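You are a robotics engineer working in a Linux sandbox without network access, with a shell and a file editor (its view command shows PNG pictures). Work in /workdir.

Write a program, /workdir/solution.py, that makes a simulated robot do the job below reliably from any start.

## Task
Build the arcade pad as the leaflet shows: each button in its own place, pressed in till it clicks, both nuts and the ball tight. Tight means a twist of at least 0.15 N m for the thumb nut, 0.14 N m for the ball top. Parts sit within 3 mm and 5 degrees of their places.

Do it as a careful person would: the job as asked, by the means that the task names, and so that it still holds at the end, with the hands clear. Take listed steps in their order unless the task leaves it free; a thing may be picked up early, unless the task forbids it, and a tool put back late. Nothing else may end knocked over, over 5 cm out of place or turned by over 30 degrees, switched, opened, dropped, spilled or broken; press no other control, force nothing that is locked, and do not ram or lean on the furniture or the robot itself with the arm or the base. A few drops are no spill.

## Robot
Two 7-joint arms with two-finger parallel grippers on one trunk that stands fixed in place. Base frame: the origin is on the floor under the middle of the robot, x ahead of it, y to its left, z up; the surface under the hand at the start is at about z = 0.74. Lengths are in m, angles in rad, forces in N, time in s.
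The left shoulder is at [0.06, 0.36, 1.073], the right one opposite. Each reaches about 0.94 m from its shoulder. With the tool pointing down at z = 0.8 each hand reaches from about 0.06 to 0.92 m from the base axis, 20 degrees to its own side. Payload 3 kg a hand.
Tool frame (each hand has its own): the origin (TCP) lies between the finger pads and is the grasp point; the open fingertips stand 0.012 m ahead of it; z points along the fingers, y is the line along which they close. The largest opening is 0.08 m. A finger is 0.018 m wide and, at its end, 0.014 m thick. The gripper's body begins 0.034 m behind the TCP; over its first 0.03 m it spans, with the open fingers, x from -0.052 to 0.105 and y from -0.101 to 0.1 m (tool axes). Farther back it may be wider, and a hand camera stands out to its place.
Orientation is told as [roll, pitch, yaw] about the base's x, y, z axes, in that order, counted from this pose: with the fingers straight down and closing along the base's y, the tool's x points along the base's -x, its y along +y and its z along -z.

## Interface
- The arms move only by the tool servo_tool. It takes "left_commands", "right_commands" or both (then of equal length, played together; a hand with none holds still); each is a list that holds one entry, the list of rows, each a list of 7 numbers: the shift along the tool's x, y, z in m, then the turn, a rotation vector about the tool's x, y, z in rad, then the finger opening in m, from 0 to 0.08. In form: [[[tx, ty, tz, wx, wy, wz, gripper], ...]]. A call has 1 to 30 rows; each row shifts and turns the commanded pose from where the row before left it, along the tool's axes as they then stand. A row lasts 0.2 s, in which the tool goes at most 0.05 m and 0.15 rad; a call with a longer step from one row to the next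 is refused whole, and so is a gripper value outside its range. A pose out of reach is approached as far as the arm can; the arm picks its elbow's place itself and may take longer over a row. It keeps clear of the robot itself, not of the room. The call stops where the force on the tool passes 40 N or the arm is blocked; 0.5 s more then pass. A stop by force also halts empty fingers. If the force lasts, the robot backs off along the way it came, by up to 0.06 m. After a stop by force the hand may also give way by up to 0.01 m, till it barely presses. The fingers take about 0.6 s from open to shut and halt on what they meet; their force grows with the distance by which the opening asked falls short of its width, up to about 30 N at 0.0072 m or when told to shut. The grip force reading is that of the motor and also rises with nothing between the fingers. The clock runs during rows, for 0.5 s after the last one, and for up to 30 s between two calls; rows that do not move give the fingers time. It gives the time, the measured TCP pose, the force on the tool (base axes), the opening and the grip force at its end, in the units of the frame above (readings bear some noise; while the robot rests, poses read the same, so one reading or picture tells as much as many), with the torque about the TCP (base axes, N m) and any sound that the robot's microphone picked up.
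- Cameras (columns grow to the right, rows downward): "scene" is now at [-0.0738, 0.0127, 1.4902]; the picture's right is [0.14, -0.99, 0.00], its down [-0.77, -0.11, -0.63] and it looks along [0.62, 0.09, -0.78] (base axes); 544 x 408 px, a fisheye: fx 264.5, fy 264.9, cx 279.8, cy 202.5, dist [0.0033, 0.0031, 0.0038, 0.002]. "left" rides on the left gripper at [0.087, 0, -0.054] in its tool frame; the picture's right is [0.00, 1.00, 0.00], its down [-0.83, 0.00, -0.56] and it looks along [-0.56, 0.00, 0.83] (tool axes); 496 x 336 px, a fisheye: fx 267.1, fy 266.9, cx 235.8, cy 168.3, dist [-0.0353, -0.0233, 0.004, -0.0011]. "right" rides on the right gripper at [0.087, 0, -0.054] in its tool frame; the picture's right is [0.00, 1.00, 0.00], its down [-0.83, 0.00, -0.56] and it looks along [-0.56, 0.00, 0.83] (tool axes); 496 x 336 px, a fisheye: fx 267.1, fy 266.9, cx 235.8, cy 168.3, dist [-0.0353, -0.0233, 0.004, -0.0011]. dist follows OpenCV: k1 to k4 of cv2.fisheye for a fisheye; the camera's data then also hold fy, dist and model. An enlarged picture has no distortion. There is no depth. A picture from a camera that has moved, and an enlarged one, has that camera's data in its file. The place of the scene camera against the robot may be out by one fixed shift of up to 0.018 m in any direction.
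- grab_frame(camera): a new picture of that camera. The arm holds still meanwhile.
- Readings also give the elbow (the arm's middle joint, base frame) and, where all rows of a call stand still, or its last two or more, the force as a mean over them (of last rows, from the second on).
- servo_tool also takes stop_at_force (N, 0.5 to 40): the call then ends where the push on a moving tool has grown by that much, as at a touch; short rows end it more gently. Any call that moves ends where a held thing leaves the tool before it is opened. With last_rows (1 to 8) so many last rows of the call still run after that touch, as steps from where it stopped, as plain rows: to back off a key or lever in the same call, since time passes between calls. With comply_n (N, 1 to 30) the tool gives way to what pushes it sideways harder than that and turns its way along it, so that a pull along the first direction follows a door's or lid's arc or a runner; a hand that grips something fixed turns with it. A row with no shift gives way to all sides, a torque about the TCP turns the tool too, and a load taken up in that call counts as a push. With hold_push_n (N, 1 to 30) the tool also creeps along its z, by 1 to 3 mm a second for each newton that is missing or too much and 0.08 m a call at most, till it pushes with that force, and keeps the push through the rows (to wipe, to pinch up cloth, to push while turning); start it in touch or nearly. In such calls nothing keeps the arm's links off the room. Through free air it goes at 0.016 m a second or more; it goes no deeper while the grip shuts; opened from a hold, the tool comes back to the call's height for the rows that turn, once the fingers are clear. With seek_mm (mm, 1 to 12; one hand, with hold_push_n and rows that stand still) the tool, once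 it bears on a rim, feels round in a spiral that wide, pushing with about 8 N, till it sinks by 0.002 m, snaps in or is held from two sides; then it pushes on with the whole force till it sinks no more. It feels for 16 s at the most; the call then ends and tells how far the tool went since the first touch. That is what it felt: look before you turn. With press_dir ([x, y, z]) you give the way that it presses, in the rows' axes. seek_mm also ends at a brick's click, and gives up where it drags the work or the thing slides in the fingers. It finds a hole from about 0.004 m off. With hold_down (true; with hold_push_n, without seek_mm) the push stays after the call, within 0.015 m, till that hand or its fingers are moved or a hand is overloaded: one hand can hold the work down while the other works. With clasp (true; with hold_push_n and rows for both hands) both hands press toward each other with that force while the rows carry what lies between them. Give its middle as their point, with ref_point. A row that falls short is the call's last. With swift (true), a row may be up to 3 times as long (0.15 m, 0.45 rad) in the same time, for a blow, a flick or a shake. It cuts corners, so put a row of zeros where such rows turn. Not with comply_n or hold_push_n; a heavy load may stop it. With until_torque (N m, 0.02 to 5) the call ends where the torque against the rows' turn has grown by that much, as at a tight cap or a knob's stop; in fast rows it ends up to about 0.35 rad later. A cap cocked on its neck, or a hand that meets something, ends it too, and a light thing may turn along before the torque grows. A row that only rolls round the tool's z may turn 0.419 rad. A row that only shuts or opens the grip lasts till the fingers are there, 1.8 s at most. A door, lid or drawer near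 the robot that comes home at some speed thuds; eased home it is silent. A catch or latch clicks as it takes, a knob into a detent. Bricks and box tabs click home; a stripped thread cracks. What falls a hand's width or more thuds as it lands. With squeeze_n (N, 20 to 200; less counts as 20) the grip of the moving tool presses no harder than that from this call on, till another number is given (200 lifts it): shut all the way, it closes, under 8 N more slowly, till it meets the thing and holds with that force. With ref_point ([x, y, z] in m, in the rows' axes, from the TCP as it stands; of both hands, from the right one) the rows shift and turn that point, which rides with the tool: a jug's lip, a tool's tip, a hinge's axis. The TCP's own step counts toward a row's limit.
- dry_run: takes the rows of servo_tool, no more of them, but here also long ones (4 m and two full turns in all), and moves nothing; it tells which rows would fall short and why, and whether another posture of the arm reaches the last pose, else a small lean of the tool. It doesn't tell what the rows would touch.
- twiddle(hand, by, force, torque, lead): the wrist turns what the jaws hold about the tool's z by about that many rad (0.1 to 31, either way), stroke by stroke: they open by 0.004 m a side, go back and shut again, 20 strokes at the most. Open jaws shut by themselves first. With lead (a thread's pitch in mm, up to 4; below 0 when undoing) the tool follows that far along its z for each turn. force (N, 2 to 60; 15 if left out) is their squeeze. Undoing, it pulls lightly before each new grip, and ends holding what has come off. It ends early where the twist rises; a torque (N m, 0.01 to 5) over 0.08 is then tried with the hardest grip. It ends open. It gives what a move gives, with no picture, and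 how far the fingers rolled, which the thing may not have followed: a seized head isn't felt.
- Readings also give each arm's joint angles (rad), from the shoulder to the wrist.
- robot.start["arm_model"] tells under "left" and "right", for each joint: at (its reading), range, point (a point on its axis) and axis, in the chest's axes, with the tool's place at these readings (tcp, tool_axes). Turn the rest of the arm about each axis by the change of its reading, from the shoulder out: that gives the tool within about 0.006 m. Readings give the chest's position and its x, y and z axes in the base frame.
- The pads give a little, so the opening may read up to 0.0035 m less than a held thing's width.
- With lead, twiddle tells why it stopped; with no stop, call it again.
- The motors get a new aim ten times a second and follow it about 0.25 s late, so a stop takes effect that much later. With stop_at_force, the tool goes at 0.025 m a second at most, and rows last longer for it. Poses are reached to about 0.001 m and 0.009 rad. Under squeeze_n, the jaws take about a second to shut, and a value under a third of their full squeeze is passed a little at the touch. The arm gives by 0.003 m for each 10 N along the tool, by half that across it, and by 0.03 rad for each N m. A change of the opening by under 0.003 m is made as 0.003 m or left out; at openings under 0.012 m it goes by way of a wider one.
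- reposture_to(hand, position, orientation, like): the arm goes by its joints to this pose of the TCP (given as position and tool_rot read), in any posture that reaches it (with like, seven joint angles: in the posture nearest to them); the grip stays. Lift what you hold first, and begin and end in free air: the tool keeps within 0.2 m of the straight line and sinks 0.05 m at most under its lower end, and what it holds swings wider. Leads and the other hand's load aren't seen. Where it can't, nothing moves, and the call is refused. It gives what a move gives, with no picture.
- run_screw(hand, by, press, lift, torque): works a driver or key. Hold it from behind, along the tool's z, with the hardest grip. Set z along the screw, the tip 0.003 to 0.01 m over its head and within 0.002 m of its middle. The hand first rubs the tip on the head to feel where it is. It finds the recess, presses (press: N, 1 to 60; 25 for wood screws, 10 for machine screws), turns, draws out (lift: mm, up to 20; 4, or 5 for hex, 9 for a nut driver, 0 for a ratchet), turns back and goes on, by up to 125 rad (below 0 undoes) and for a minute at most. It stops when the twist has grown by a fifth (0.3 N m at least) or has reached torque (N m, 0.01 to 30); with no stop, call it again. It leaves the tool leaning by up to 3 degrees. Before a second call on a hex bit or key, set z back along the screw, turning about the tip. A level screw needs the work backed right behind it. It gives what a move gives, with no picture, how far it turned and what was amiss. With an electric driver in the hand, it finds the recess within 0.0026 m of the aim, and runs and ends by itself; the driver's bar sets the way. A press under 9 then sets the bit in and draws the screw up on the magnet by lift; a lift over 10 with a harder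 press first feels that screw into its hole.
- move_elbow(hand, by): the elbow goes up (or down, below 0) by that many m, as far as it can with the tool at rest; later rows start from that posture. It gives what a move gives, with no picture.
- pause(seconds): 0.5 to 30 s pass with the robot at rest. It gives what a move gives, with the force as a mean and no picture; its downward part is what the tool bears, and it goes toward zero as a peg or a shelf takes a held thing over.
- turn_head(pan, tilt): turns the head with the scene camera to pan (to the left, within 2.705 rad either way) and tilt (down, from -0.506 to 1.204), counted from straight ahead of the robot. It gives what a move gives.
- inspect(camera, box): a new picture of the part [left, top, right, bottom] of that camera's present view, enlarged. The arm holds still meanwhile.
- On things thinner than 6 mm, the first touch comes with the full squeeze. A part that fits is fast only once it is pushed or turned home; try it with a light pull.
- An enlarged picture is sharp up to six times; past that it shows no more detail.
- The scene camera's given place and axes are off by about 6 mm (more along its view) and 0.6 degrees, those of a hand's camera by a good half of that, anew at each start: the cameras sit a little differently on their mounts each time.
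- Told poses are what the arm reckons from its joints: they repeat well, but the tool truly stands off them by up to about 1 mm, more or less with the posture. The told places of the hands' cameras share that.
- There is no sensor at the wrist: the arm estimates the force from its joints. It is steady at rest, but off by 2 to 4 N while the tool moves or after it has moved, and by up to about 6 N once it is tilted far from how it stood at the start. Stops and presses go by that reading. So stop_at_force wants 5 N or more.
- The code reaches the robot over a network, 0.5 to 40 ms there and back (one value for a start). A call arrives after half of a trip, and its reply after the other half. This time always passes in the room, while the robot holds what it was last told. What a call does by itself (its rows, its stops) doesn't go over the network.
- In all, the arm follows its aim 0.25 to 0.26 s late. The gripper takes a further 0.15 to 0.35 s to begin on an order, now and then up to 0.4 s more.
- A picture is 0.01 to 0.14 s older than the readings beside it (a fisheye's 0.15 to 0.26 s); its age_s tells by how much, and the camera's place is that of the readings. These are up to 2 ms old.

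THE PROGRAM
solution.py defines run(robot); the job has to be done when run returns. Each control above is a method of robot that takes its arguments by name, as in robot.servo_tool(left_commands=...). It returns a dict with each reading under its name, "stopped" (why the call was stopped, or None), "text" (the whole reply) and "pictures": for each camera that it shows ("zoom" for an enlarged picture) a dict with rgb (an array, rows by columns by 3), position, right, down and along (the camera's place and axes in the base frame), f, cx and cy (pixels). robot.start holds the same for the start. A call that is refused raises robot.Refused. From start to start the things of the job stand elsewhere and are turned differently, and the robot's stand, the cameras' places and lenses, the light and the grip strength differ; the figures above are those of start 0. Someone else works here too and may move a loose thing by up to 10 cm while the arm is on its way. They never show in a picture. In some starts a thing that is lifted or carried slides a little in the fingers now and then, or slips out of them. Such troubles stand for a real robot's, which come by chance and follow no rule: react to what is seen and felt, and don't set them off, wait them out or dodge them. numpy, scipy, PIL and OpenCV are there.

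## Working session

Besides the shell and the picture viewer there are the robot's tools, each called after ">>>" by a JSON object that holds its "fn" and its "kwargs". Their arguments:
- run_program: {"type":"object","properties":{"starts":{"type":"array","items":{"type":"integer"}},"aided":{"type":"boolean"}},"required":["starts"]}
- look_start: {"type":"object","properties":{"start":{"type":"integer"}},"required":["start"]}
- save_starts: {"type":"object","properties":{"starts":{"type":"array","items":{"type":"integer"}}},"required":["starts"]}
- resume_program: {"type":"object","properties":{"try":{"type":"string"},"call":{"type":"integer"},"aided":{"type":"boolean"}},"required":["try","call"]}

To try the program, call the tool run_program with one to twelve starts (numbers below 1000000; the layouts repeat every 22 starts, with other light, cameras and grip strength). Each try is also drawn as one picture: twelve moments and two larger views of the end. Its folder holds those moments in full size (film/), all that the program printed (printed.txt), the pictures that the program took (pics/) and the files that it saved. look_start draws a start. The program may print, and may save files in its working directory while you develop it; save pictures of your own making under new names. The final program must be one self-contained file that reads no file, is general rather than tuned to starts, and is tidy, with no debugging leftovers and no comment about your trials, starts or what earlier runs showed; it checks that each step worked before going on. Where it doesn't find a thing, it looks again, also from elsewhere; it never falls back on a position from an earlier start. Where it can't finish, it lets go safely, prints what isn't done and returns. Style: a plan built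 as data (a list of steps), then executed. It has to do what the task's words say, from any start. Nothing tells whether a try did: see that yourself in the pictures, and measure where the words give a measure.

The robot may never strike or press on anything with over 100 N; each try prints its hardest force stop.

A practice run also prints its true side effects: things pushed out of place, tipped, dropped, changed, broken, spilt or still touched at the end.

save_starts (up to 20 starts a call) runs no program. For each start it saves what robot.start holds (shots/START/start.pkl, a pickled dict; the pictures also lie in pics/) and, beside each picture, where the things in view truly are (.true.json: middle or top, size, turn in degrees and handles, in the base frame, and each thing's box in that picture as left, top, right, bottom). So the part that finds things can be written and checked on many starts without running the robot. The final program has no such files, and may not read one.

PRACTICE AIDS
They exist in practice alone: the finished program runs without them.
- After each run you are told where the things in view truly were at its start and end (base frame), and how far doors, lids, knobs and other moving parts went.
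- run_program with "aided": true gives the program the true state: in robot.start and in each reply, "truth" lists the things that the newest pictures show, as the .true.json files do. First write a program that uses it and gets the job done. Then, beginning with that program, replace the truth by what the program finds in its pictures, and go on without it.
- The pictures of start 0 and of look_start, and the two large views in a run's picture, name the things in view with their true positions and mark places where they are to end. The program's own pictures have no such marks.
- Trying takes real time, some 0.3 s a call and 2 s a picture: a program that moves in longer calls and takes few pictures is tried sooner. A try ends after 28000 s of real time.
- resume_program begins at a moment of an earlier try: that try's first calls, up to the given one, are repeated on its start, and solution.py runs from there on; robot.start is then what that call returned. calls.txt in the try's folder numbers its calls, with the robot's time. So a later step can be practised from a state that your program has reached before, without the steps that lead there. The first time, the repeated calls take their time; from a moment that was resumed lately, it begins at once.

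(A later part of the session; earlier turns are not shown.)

```bash
cd /workdir && cp -r src src_v38 && cat build.sh final.sh && wc -l src/*.py && sh build.sh && cp lib.py solution.py && python3 -c "import ast;ast.parse(open('solution.py').read())"
```

```text
cd /workdir; cat src/[a-z]_*.py > lib.py
cd /workdir; sh build.sh; grep -v '#DBG' lib.py > solution.py
  108 src/a_geom.py
  176 src/b_shapes.py
  241 src/c_view.py
  123 src/d_parts.py
  254 src/e_hand.py
  293 src/f_bench.py
  241 src/g_plan.py
  491 src/h_job.py
 1927 total
```

>>> {"fn": "run_program", "kwargs": {"starts": [22,25,26,30,32,31]}}

```text
start 22: the program ran to its end; ended at 48 s after 27 calls; force stops 0; side effects: none; picture: runs/038_start22/film.png
truly, at the start (base frame, m): lever unit middle [0.513, 0.238, 0.774], turned 23.0 degrees; lever plate middle [0.755, 0.295, 0.756], turned -103.0 degrees; shaft sleeve middle [0.868, 0.389, 0.759], turned 29.0 degrees; dust washer middle [0.725, 0.401, 0.761], turned -90.0 degrees; thumb nut middle [0.699, 0.471, 0.748], turned -132.0 degrees; thumb nut middle [0.597, 0.36, 0.748], turned -83.0 degrees; ball top middle [0.628, 0.546, 0.756], turned 116.0 degrees; large red pushbutton middle [0.871, -0.224, 0.755], turned 130.0 degrees; large red pushbutton middle [0.658, -0.353, 0.755], turned -135.0 degrees; large yellow pushbutton middle [0.521, -0.068, 0.755], turned -70.0 degrees; large yellow pushbutton middle [0.583, -0.28, 0.755], turned 149.0 degrees; large green pushbutton middle [0.487, -0.386, 0.755], turned 113.0 degrees; large green pushbutton middle [0.671, -0.191, 0.755], turned -60.0 degrees; large blue pushbutton middle [0.826, 0.037, 0.755], turned 29.0 degrees; large blue pushbutton middle [0.492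, 0.079, 0.755], turned 17.0 degrees; small white pushbutton middle [0.605, -0.148, 0.755], turned 54.0 degrees
truly, at the end (base frame, m): lever unit middle [0.513, 0.238, 0.774], turned 23.0 degrees; lever plate middle [0.755, 0.295, 0.756], turned -103.0 degrees; shaft sleeve middle [0.868, 0.389, 0.759], turned 29.0 degrees; dust washer middle [0.725, 0.401, 0.761], turned -90.0 degrees; thumb nut middle [0.699, 0.471, 0.748], turned -132.0 degrees; thumb nut middle [0.597, 0.36, 0.748], turned -83.0 degrees; ball top middle [0.628, 0.546, 0.756], turned 116.0 degrees; large red pushbutton middle [0.871, -0.224, 0.755], turned 130.0 degrees; large red pushbutton middle [0.658, -0.353, 0.755], turned -135.0 degrees; large yellow pushbutton middle [0.521, -0.068, 0.755], turned -70.0 degrees; large yellow pushbutton middle [0.583, -0.28, 0.755], turned 149.0 degrees; large green pushbutton middle [0.487, -0.386, 0.755], turned 113.0 degrees; large green pushbutton middle [0.671, -0.191, 0.755], turned -60.0 degrees; large blue pushbutton middle [0.826, 0.037, 0.755], turned 29.0 degrees; large blue pushbutton middle [0.492, 0.079, 0.755], turned 17.0 degrees; small white pushbutton middle [0.605, -0.148, 0.755], turned 54.0 degrees
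Stopped, as the right hand fell short. Not done: lever unit, lever plate, thumb nut, thumb nut, small white button, small white button, small orange button, large red button, large red button, large yellow button, large yellow button, large green button, large green button, large blue button, large blue button, shaft sleeve, dust washer, ball top

start 25: the program ran to its end; ended at 1934 s after 676 calls; force stops 0; side effects: none; picture: runs/038_start25/film.png
truly, at the start (base frame, m): lever unit middle [0.551, 0.148, 0.774], turned 179.0 degrees; lever plate middle [0.679, 0.336, 0.756], turned -81.0 degrees; shaft sleeve middle [0.839, 0.278, 0.759], turned -14.0 degrees; dust washer middle [0.814, 0.479, 0.761], turned -69.0 degrees; thumb nut middle [0.567, 0.423, 0.748], turned -113.0 degrees; thumb nut middle [0.601, 0.535, 0.748], turned -142.0 degrees; ball top middle [0.642, 0.425, 0.756], turned 91.0 degrees; large red pushbutton middle [0.785, -0.346, 0.755], turned -40.0 degrees; large red pushbutton middle [0.706, -0.213, 0.755], turned 80.0 degrees; large yellow pushbutton middle [0.935, -0.258, 0.755], turned -180.0 degrees; large yellow pushbutton middle [0.806, -0.189, 0.755], turned -26.0 degrees; large green pushbutton middle [0.648, -0.194, 0.755], turned -119.0 degrees; large green pushbutton middle [0.547, -0.206, 0.755], turned 102.0 degrees; large blue pushbutton middle [0.621, -0.283, 0.755], turned 83.0 degrees; large blue pushbutton middle [0.554, 0.064, 0.755], turned 55.0 degrees; small white pushbutton middle [0.519, -0.044, 0.755], turned 98.0 degrees
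truly, at the end (base frame, m): lever unit middle [0.713, 0.214, 0.806], turned -178.0 degrees; lever plate middle [0.713, 0.213, 0.794], turned -90.0 degrees; shaft sleeve middle [0.713, 0.214, 0.811], turned -36.0 degrees; dust washer middle [0.712, 0.214, 0.798], turned -91.0 degrees; thumb nut middle [0.666, 0.214, 0.805], turned -129.0 degrees; thumb nut middle [0.76, 0.214, 0.805], turned 176.0 degrees; ball top middle [0.713, 0.214, 0.848], turned 76.0 degrees; large red pushbutton middle [0.722, 0.114, 0.787], turned -20.0 degrees; large red pushbutton middle [0.68, 0.114, 0.787], turned 104.0 degrees; large yellow pushbutton middle [0.734, 0.074, 0.787], turned 78.0 degrees; large yellow pushbutton middle [0.692, 0.074, 0.787], turned 40.0 degrees; large green pushbutton middle [0.692, 0.034, 0.787], turned -58.0 degrees; large green pushbutton middle [0.734, 0.034, 0.787], turned 110.0 degrees; large blue pushbutton middle [0.687, -0.006, 0.787], turned 143.0 degrees; large blue pushbutton middle [0.729, -0.006, 0.787], turned 79.0 degrees; small white pushbutton middle [0.782, 0.075, 0.787], turned 118.0 degrees
The arcade pad is built.

start 26: the program ran to its end; ended at 1989 s after 678 calls; force stops 0; side effects: none; picture: runs/038_start26/film.png
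truly, at the start (base frame, m): lever unit middle [0.543, 0.254, 0.774], turned -6.0 degrees; lever plate middle [0.774, 0.405, 0.756], turned -100.0 degrees; shaft sleeve middle [0.779, 0.502, 0.759], turned 106.0 degrees; dust washer middle [0.692, 0.563, 0.761], turned -87.0 degrees; thumb nut middle [0.556, 0.102, 0.748], turned -93.0 degrees; thumb nut middle [0.872, 0.481, 0.748], turned -102.0 degrees; ball top middle [0.866, 0.274, 0.756], turned 4.0 degrees; large red pushbutton middle [0.676, -0.043, 0.755], turned -12.0 degrees; large red pushbutton middle [0.583, 0.002, 0.755], turned 110.0 degrees; large yellow pushbutton middle [0.492, 0.103, 0.755], turned -48.0 degrees; large yellow pushbutton middle [0.715, -0.134, 0.755], turned 174.0 degrees; large green pushbutton middle [0.631, -0.146, 0.755], turned -164.0 degrees; large green pushbutton middle [0.829, -0.174, 0.755], turned -51.0 degrees; large blue pushbutton middle [0.605, -0.224, 0.755], turned -10.0 degrees; large blue pushbutton middle [0.869, 0.097, 0.755], turned 126.0 degrees; small white pushbutton middle [0.604, -0.071, 0.755], turned -11.0 degrees
truly, at the end (base frame, m): lever unit middle [0.714, 0.264, 0.806], turned 2.0 degrees; lever plate middle [0.715, 0.263, 0.794], turned -90.0 degrees; shaft sleeve middle [0.714, 0.264, 0.811], turned 88.0 degrees; dust washer middle [0.714, 0.263, 0.798], turned -114.0 degrees; thumb nut middle [0.761, 0.264, 0.805], turned -116.0 degrees; thumb nut middle [0.667, 0.263, 0.805], turned -122.0 degrees; ball top middle [0.714, 0.264, 0.848], turned -175.0 degrees; large red pushbutton middle [0.722, 0.164, 0.787], turned 66.0 degrees; large red pushbutton middle [0.68, 0.163, 0.787], turned 126.0 degrees; large yellow pushbutton middle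 [0.693, 0.123, 0.787], turned -113.0 degrees; large yellow pushbutton middle [0.735, 0.124, 0.787], turned -159.0 degrees; large green pushbutton middle [0.693, 0.083, 0.787], turned -103.0 degrees; large green pushbutton middle [0.735, 0.084, 0.787], turned -14.0 degrees; large blue pushbutton middle [0.687, 0.043, 0.787], turned 54.0 degrees; large blue pushbutton middle [0.729, 0.044, 0.787], turned 179.0 degrees; small white pushbutton middle [0.783, 0.124, 0.787], turned 39.0 degrees
The arcade pad is built.

start 30: the program ran to its end; ended at 1827 s after 677 calls; force stops 0; side effects: none; picture: runs/038_start30/film.png
truly, at the start (base frame, m): lever unit middle [0.918, 0.476, 0.774], turned 79.0 degrees; lever plate middle [0.622, 0.348, 0.756], turned -101.0 degrees; shaft sleeve middle [0.72, 0.384, 0.759], turned 22.0 degrees; dust washer middle [0.626, 0.455, 0.761], turned -94.0 degrees; thumb nut middle [0.589, 0.526, 0.748], turned 27.0 degrees; thumb nut middle [0.502, 0.588, 0.748], turned -1.0 degrees; ball top middle [0.741, 0.337, 0.756], turned -166.0 degrees; large red pushbutton middle [0.555, -0.166, 0.755], turned 75.0 degrees; large red pushbutton middle [0.9, -0.141, 0.755], turned -93.0 degrees; large yellow pushbutton middle [0.494, -0.197, 0.755], turned 90.0 degrees; large yellow pushbutton middle [0.743, -0.302, 0.755], turned -35.0 degrees; large green pushbutton middle [0.495, 0.023, 0.755], turned -102.0 degrees; large green pushbutton middle [0.757, -0.185, 0.755], turned -179.0 degrees; large blue pushbutton middle [0.826, -0.226, 0.755], turned -168.0 degrees; large blue pushbutton middle [0.677, -0.096, 0.755], turned 67.0 degrees; small white pushbutton middle [0.734, -0.094, 0.755], turned -23.0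 degrees
truly, at the end (base frame, m): lever unit middle [0.662, 0.214, 0.806], turned 92.0 degrees; lever plate middle [0.663, 0.214, 0.794], turned -89.0 degrees; shaft sleeve middle [0.663, 0.214, 0.811], turned 67.0 degrees; dust washer middle [0.662, 0.214, 0.798], turned -117.0 degrees; thumb nut middle [0.615, 0.214, 0.805], turned -59.0 degrees; thumb nut middle [0.709, 0.215, 0.805], turned -47.0 degrees; ball top middle [0.662, 0.214, 0.848], turned -89.0 degrees; large red pushbutton middle [0.629, 0.114, 0.787], turned 94.0 degrees; large red pushbutton middle [0.671, 0.114, 0.787], turned 93.0 degrees; large yellow pushbutton middle [0.684, 0.075, 0.787], turned 104.0 degrees; large yellow pushbutton middle [0.642, 0.074, 0.787], turned 41.0 degrees; large green pushbutton middle [0.684, 0.035, 0.787], turned -137.0 degrees; large green pushbutton middle [0.642, 0.034, 0.787], turned -114.0 degrees; large blue pushbutton middle [0.679, -0.005, 0.787], turned -135.0 degrees; large blue pushbutton middle [0.637, -0.006, 0.787], turned 60.0 degrees; small white pushbutton middle [0.732, 0.035, 0.787], turned 33.0 degrees
The arcade pad is built.

start 32: the program ran to its end; ended at 5094 s after 1579 calls; force stops 0; side effects: none; picture: runs/038_start32/film.png
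truly, at the start (base frame, m): lever unit middle [0.525, 0.417, 0.774], turned -60.0 degrees; lever plate middle [0.675, 0.381, 0.756], turned -93.0 degrees; shaft sleeve middle [0.823, 0.348, 0.759], turned 169.0 degrees; dust washer middle [0.692, 0.492, 0.761], turned -104.0 degrees; thumb nut middle [0.604, 0.635, 0.748], turned 97.0 degrees; thumb nut middle [0.553, 0.601, 0.748], turned 155.0 degrees; ball top middle [0.489, 0.673, 0.756], turned -55.0 degrees; large red pushbutton middle [0.529, -0.146, 0.755], turned 175.0 degrees; large red pushbutton middle [0.514, 0.28, 0.755], turned 82.0 degrees; large yellow pushbutton middle [0.745, -0.194, 0.755], turned 4.0 degrees; large yellow pushbutton middle [0.81, 0.14, 0.755], turned -98.0 degrees; large green pushbutton middle [0.737, -0.091, 0.755], turned -53.0 degrees; large green pushbutton middle [0.633, -0.095, 0.755], turned 75.0 degrees; large blue pushbutton middle [0.566, -0.297, 0.755], turned 36.0 degrees; large blue pushbutton middle [0.518, 0.08, 0.755], turned 24.0 degrees; small white pushbutton middle [0.804, -0.278, 0.755], turned -21.0 degrees
truly, at the end (base frame, m): lever unit middle [0.663, 0.262, 0.806], turned -89.0 degrees; lever plate middle [0.663, 0.263, 0.794], turned -90.0 degrees; shaft sleeve middle [0.823, 0.348, 0.759], turned 169.0 degrees; dust washer middle [0.692, 0.492, 0.761], turned -104.0 degrees; thumb nut middle [0.709, 0.263, 0.805], turned 28.0 degrees; thumb nut middle [0.615, 0.262, 0.805], turned 107.0 degrees; ball top middle [0.629, 0.162, 0.8], turned -134.0 degrees; large red pushbutton middle [0.529, -0.146, 0.755], turned 175.0 degrees; large red pushbutton middle [0.502, -0.008, 0.756], turned 177.0 degrees; large yellow pushbutton middle [0.745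, -0.194, 0.755], turned 4.0 degrees; large yellow pushbutton middle [0.81, 0.14, 0.755], turned -98.0 degrees; large green pushbutton middle [0.737, -0.091, 0.755], turned -53.0 degrees; large green pushbutton middle [0.633, -0.095, 0.755], turned 75.0 degrees; large blue pushbutton middle [0.566, -0.297, 0.755], turned 36.0 degrees; large blue pushbutton middle [0.518, 0.08, 0.755], turned 24.0 degrees; small white pushbutton middle [0.732, 0.123, 0.787], turned 12.0 degrees
Stopped, as the large red button does not sit right in the fingers. Not done: large red button, large red button, large yellow button, large yellow button, large green button, large green button, large blue button, large blue button, shaft sleeve, dust washer, ball top

start 31: the program ran to its end; ended at 1838 s after 708 calls; force stops 0; side effects: none; picture: runs/038_start31/film.png
truly, at the start (base frame, m): lever unit middle [0.51, 0.309, 0.774], turned -22.0 degrees; lever plate middle [0.669, 0.358, 0.756], turned -101.0 degrees; shaft sleeve middle [0.484, 0.377, 0.759], turned 130.0 degrees; dust washer middle [0.691, 0.463, 0.761], turned -100.0 degrees; thumb nut middle [0.472, 0.516, 0.748], turned -109.0 degrees; thumb nut middle [0.69, 0.561, 0.748], turned 68.0 degrees; ball top middle [0.829, 0.396, 0.756], turned -33.0 degrees; large red pushbutton middle [0.668, -0.188, 0.755], turned -27.0 degrees; large red pushbutton middle [0.499, 0.111, 0.755], turned 129.0 degrees; large yellow pushbutton middle [0.804, -0.057, 0.755], turned -137.0 degrees; large yellow pushbutton middle [0.788, -0.19, 0.755], turned 134.0 degrees; large green pushbutton middle [0.514, 0.041, 0.755], turned -36.0 degrees; large green pushbutton middle [0.685, -0.36, 0.755],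 turned -93.0 degrees; large blue pushbutton middle [0.493, -0.116, 0.755], turned 121.0 degrees; large blue pushbutton middle [0.57, -0.212, 0.755], turned 123.0 degrees; small white pushbutton middle [0.553, -0.147, 0.755], turned 110.0 degrees
truly, at the end (base frame, m): lever unit middle [0.661, 0.214, 0.806], turned 1.0 degrees; lever plate middle [0.662, 0.214, 0.794], turned -89.0 degrees; shaft sleeve middle [0.662, 0.214, 0.811], turned 115.0 degrees; dust washer middle [0.661, 0.214, 0.798], turned -123.0 degrees; thumb nut middle [0.708, 0.214, 0.805], turned -155.0 degrees; thumb nut middle [0.614, 0.213, 0.805], turned 35.0 degrees; ball top middle [0.661, 0.214, 0.848], turned -50.0 degrees; large red pushbutton middle [0.629, 0.113, 0.787], turned -5.0 degrees; large red pushbutton middle [0.671, 0.114, 0.787], turned 124.0 degrees; large yellow pushbutton middle [0.683, 0.074, 0.787], turned 175.0 degrees; large yellow pushbutton middle [0.641, 0.073, 0.787], turned -158.0 degrees; large green pushbutton middle [0.684, 0.034, 0.787], turned -77.0 degrees; large green pushbutton middle [0.642, 0.033, 0.787], turned -14.0 degrees; large blue pushbutton middle [0.636, -0.007, 0.787], turned 168.0 degrees; large blue pushbutton middle [0.678, -0.006, 0.787], turned 156.0 degrees; small white pushbutton middle [0.731, 0.075, 0.787], turned 135.0 degrees
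The arcade pad is built.
```

```bash
cd /workdir && cat show.sh && cut -c1-220 runs/038_start22/log.txt | tail -30; tail -8 runs/038_start22/calls.txt | cut -c1-400
```

```text
cut -c1-${3:-150} /workdir/runs/$1/log.txt | grep -aE "${2:-.}"
[7s #1] case? [664.88  69.76 792.43] -0.0 0.86
[29s #6] calibrated right [665.21  69.05 791.34] [-1.31 -0.87  0.68]
[30s #6]    elbow [ 0.23 -0.14  1.25] [ 0.23 -0.14  1.25] 0.07
[33s #6]    short right [  84.05  -75.13   -7.24  -57.31  -49.61 2106.57] [1.403, 1.393, -1.576, 1.272, 1.491, 1.581, 2.07] ['right hand out of reach, approached as far as the arm can: row 1 (row 1: joint 7 at its end (1
[40s #6]    elbow [ 0.19 -0.07  1.12] [ 0.24 -0.16  1.26] 0.06
[47s #6]    elbow [-0.01 -0.48  1.37] [ 0.01 -0.41  1.39] -0.07
20 33.9 s servo_tool
21 35.6 s servo_tool
22 36.5 s servo_tool
23 38.3 s servo_tool
24 40.5 s move_elbow
25 45.8 s servo_tool
26 47.1 s move_elbow
27 48.5 s servo_tool
```

```bash
cd /workdir && cat src/e_hand.py
```

```text
# ---------------------------------------------------------------- one arm with its gripper and camera

FINGERS_DOWN = np.diag([-1.0, 1.0, -1.0])
FINGERTIP = 12 * MM
WIDE_OPEN = 0.08
PALM = Block((-21, -101, -100), (21, 101, -34))
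HOUSING = np.vstack([PALM.skin(9 * MM), Block((21, -17, -85), (110, 17, -48)).skin(9 * MM),
                     Block((-52, -35, -85), (-21, 35, -45)).skin(9 * MM),
                     *(circle(0, 0, z, radius, 15)[:, :3] for z, radius in ((-105, 46), (-130, 90), (-170, 90), (-240, 60)))])
WRIST = np.vstack([circle(0, 0, 62 * np.sin(angle), 62 * np.cos(angle), 15)[:, :3] for angle in span(1.4, 0.35)])


def tool_pose(position, yaw=0.0, lean=0.0):
    """Fingers down; lean raises the camera, which at yaw 0 is on the robot's side of the fingers."""
    return pose(position, turn(z=yaw) @ turn(y=lean) @ FINGERS_DOWN)


def finger_blocks(opening):
    half = opening / MM / 2
    blocks = []
    for wide, inner, outer, back, front in ((9, 0, 14, -6, 12), (10.5, 5, 20, -16, -5), (11, 10, 27, -45, -16)):
        blocks.append(Block((-wide, half + inner, back), (wide, half + outer, front)))
        blocks.append(Block((-wide, -half - outer, back), (wide, -half - inner, front)))
    return blocks


@lru_cache
def finger_skin(opening):
    return np.vstack([block.skin(5 * MM) for block in finger_blocks(opening)])


class Hand:
    def __init__(self, robot, name):
        self.robot, self.name = robot, name
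        self.opening = WIDE_OPEN
        self.sounds = []
        self.load = None    # the part in the fingers
        self.hold = None    # its pose in the tool frame
        self.snags = []     # the poses at which it has failed to take a part
        model = robot.start["arm_model"][name]
        joints, ahead = np.array(model["point"]), np.array(model["tool_axes"][2])
        self.handed = -np.sign(ahead @ model["axis"][-1])   # whether the last joint counts as yaw does
        self.mid_twist = self.handed * np.mean(model["range"][-1])
        self.note(robot.start)
        self.shoulder = joints[0] + robot.start["chest position"]
        self.side = np.sign(self.shoulder[1])
        self.limbs = norm(joints[3] - joints[1]), norm(joints[4] - joints[3])
        self.arm_length = sum(self.limbs)
        self.kink = np.arccos(abs(unit(joints[4] - joints[3]) @ model["axis"][4]))
        self.first_angles = self.angles
        self.wrist_back = (model["tcp"] - joints[4]) @ ahead
        self.wrist_aside = norm(np.cross(model["tcp"] - joints[4], ahead))
        self.picture = robot.start["pictures"][name]
        self.mount = inverse(self.tool) @ told_frame(self.picture)
        self.camera_error = np.eye(4)
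        self.home = tool_pose(self.shoulder + (0.39, 0.17 * self.side, -0.02))

    def note(self, reply):
        rotation = Rotation.from_euler("xyz", reply[self.name + "_tool_rot"]).as_matrix()
        self.tool = pose(reply[self.name + "_position"], rotation @ FINGERS_DOWN)
        self.width = reply[self.name + "_gripper_width"]
        self.force = np.array(reply[self.name + "_wrist_force"])  #DBG
        self.angles = list(reply[self.name + "_joint angles"])
        self.twist = self.handed * self.angles[-1]
        self.elbow = np.array(reply[self.name + "_elbow"])
        self.stopped = reply["stopped"] or ""
        self.sounds.append(str(reply.get("heard", "")))
        self.reply = reply; SHOT[1] = reply.get('clock', 0)  #DBG
        if reply.get("heard") or (self.stopped and "as much as was asked" not in self.stopped): log("   !!", self.name, reply.get("heard"), self.stopped[:170])  #DBG

    def call(self, control, **arguments):
        try:
            self.note(getattr(self.robot, control)(**arguments))
        except self.robot.Refused as refusal:
            raise Trouble(f"{control} was refused: {refusal}") from None

    def bearing(self, point):
        return np.arctan2(*(point - self.shoulder)[1::-1])

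    def wrist(self, tool):
        """The middle of the wrist when the arm stretches out to this tool pose."""
        ahead = tool[:3, 2]
        flange = tool[:3, 3] - ahead * self.wrist_back
        inward = self.shoulder - flange
        return flange + unit(inward - ahead * (inward @ ahead)) * self.wrist_aside

    def spare_reach(self, tool):
        return self.arm_length - norm(self.wrist(tool) - self.shoulder)

    def wrist_bend(self, tool):
        """The angle by which the fingers point down from the line of the forearm, with the elbow up."""
        (upper, fore), reach = self.limbs, self.wrist(tool) - self.shoulder
        corner = np.arccos(min(1, (reach @ reach + fore ** 2 - upper ** 2) / (2 * norm(reach) * fore)))
        slope = self.kink + corner - np.arcsin(unit(reach)[2])
        return np.arctan2(-tool[2, 2], tool[:3, 2] @ unit(reach * (1, 1, 0))) - slope

    def may_reach(self, point):
        return norm(point - self.shoulder) < self.arm_length + self.wrist_back + 0.05

    def drawn_in(self, tool):
        """The pose, brought back toward the shoulder if it is out of reach."""
        return nudged(tool, unit((self.shoulder - tool[:3, 3]) * (1, 1, 0)) * max(0, 2 * MM - self.spare_reach(tool)))

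    def yaw(self, tool):
        """The tool's yaw, unwrapped into the range of the wrist."""
        middle = self.bearing(tool[:3, 3]) + self.mid_twist
        return middle + wrap(np.arctan2(-tool[0, 1], tool[1, 1]) - middle)

    def skin(self, tool, opening):
        """Points on the outside of the hand and the wrist."""
        return np.vstack([carry(tool, finger_skin(round(opening, 3))), carry(tool, HOUSING), self.wrist(tool) + WRIST])

    def path(self, start, target, stride):
        """Poses along a straight line, turning the way that the wrist can and drawn in where reach ends."""
        yaws = [self.yaw(start), self.yaw(target)]
        if abs(yaws[1] - yaws[0]) > 6:
            yaws[1] = yaws[0] + wrap(yaws[1] - yaws[0])
        first, last = (turn(z=-yaw) @ end[:3, :3] for yaw, end in zip(yaws, (start, target)))
        spin = Rotation.from_matrix(last @ first.T).as_rotvec()
        shift = target[:3, 3] - start[:3, 3]
        count = int(max(norm(shift) / stride, (abs(yaws[1] - yaws[0]) + norm(spin)) / 0.14)) + 1
        poses = []
        for part in np.arange(1, count) / count:
            way = pose(start[:3, 3] + shift * part, turn(z=np.interp(part, (0, 1), yaws)) @ turn(*spin * part) @ first)
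            poses.append(self.drawn_in(way) if self.spare_reach(way) < 0 else way)
        return poses + [target]

    def rows(self, targets, stride):
        rows, now = [], self.tool
        for target in targets:
            for way in self.path(now, target, stride):
                step = inverse(now) @ way
                rows.append([*step[:3, 3], *Rotation.from_matrix(step[:3, :3]).as_rotvec(), self.opening])
                now = way
            rows += self.still(1)
        return rows

    def still(self, count):
        return [[0, 0, 0, 0, 0, 0, self.opening]] * count

    def play(self, rows, **options):
        """Runs rows of servo_tool; tells whether they ran to their end."""
        for first in range(0, len(rows), 30):
            chunk = np.array(rows[first:first + 30], float).tolist()
            self.call("servo_tool", **{self.name + "_commands": [chunk]}, **options)
            if self.stopped:
                return False
        return True

    def move(self, *targets, stride=0.035):
        if not self.play(self.rows(targets, stride) + self.still(2)):
            raise Trouble(f"the {self.name} hand {self.stopped}")
        miss = difference(targets[-1], self.tool)
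        if norm(miss[:3]) > 3 * MM or norm(miss[3:]) > 0.03: log("   short", self.name, miss * 1000, self.reply[self.name + "_joint angles"], [l for l in self.reply["text"].split("\n") if "reach" in l or "row" in l])  #DBG
        if norm(miss[:3]) > 8 * MM or norm(miss[3:]) > 0.08:
            raise Trouble(f"the {self.name} hand fell short")

    def feel(self, *targets, stride=MM, force=5.0):
        """Moves slowly till something is touched; tells whether the way was free."""
        free = self.play(self.rows(targets, stride) + self.still(2), stop_at_force=force)
        if not free:
            self.play(self.still(2))
        return free

    def grip(self, opening):
        self.opening = min(opening, WIDE_OPEN)
        self.play(self.still(6))

    def raise_elbow(self):
        """Brings the elbow back over the line from the shoulder to the wrist, if it has strayed."""
        sideways = unit(np.cross(UP, self.wrist(self.tool) - self.shoulder))
        if abs((self.elbow - self.shoulder) @ sideways) > 0.07:
            before = self.elbow  #DBG
            self.call("move_elbow", hand=self.name, by=0.3)
            log("   elbow", before, self.elbow, (self.elbow - self.shoulder) @ sideways)  #DBG

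    def roll(self, angle, step=0.4, **options):
        count = int(abs(angle) / step) + 1
        return self.play([[0, 0, 0, 0, 0, angle / count, self.opening]] * count + self.still(2), **options)

    def unwind(self):
        """Takes the wrist's last joint away from its ends."""
        excess = self.twist - np.clip(self.twist, self.mid_twist - 1.6, self.mid_twist + 1.6)
        self.roll(excess)
        self.raise_elbow()

    def back_off(self, height):
        """Goes straight up as far as it can, and frees the wrist for what comes next."""
        self.play(self.rows([self.drawn_in(raised(self.tool, height))], 0.012) + self.still(2))
        if abs(self.angles[4]) > 2:
            place = self.drawn_in(tool_pose(self.tool[:3, 3] + UP * 0.15))[:3, 3]
            self.call("reposture_to", hand=self.name, position=place.tolist(),
                      orientation=[0, 0, float(self.bearing(place))], like=self.first_angles)
            log("   reposture", self.angles, self.tool[:3, 3] - place)  #DBG
        if abs(self.twist - self.mid_twist) > 2.6:
            self.unwind()

    @property
    def camera(self):
        """The camera's true frame in the tool frame."""
        return self.mount @ self.camera_error

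    def aimed_at(self, point, distance, yaw=0.0, lean=0.0):
        """A tool pose in reach from which the camera looks at a point, as nearly as asked."""
        bearing = self.bearing(point)
        for part in np.linspace(0, 1, 21):
            tool = tool_pose((0, 0, 0), yaw + (bearing - yaw) * part, lean - (lean + 0.45) * part)
            tool = nudged(tool, point - carry(tool @ self.camera, UP * distance))
            if self.spare_reach(tool) > 15 * MM:
                break
        return tool

    def look(self, point, half_width):
        """A picture of the square of that half width (m) round a point."""
        lens = Lens(self.picture, self.tool @ self.camera)
        half = lens.focal[0] * np.arctan2(half_width, norm(point - lens.eye))
        half = np.clip(half, 42, lens.size[1] / 2)
        centre = np.clip(lens.project(np.asarray(point)), half, lens.size - half)
        box = [int(value) for value in (*(centre - half), *(centre + half))]
        picture = self.robot.inspect(camera=self.name, box=box)["pictures"]["zoom"]
        told = told_frame(picture)
        self.tool = told @ inverse(self.mount)
        SHOT[0] += 1; KEEP[SHOT[0]] = dict(frame=told @ self.camera_error, tool=self.tool, width=self.width, hand=self.name, items=[])  #DBG
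        return View(picture, told @ self.camera_error, [(Shape(PALM, *finger_blocks(self.width)), self.tool)])

    def calibrate(self, case):
        """Finds how the camera sits on its mount from five views of the case; gives the case's pose."""
        sights, mounts = [], []
        self.camera_error = np.eye(4)
        for yaw, lean in ((0, 0), (0, 0.55), (0, -0.3), (1.0, 0.15), (-1.7, 0.1)):
            middle = carry(case, (-0.02, 0.02 * self.side, 0))
            self.move(self.aimed_at(middle, 0.265, yaw, lean))
            read = self.tool
            view = self.look(middle, 0.17)
            mounts.append(inverse(read) @ view.frame)
            found = sight_case(view, case)
            if found.support > 0.7:
                sights.append((view.frame, inverse(view.frame) @ found.frame))
                case = found.frame
        if len(sights) < 4:
            raise Trouble("the case is not where it was seen")
        corners = np.array([(x, y, 0) for x, y in product((-0.06, 0.06), (-0.08, 0.08))])

        def misfit(values):
            error, placed = nudged(np.eye(4), values[:6]), nudged(case, values[6:])
            gaps = [carry(told @ error @ seen, corners) - carry(placed, corners) for told, seen in sights]
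            return np.r_[np.ravel(gaps) / (0.3 * MM), values[:6] / 0.006, placed[:2, 2] / 0.002]

        values = least_squares(misfit, np.zeros(12), x_scale=MM, loss="soft_l1").x
        self.camera_error = nudged(np.eye(4), values[:6])
        self.mount = nudged(self.mount, np.mean([difference(mount, self.mount) for mount in mounts], axis=0))
        return nudged(case, values[6:])
```

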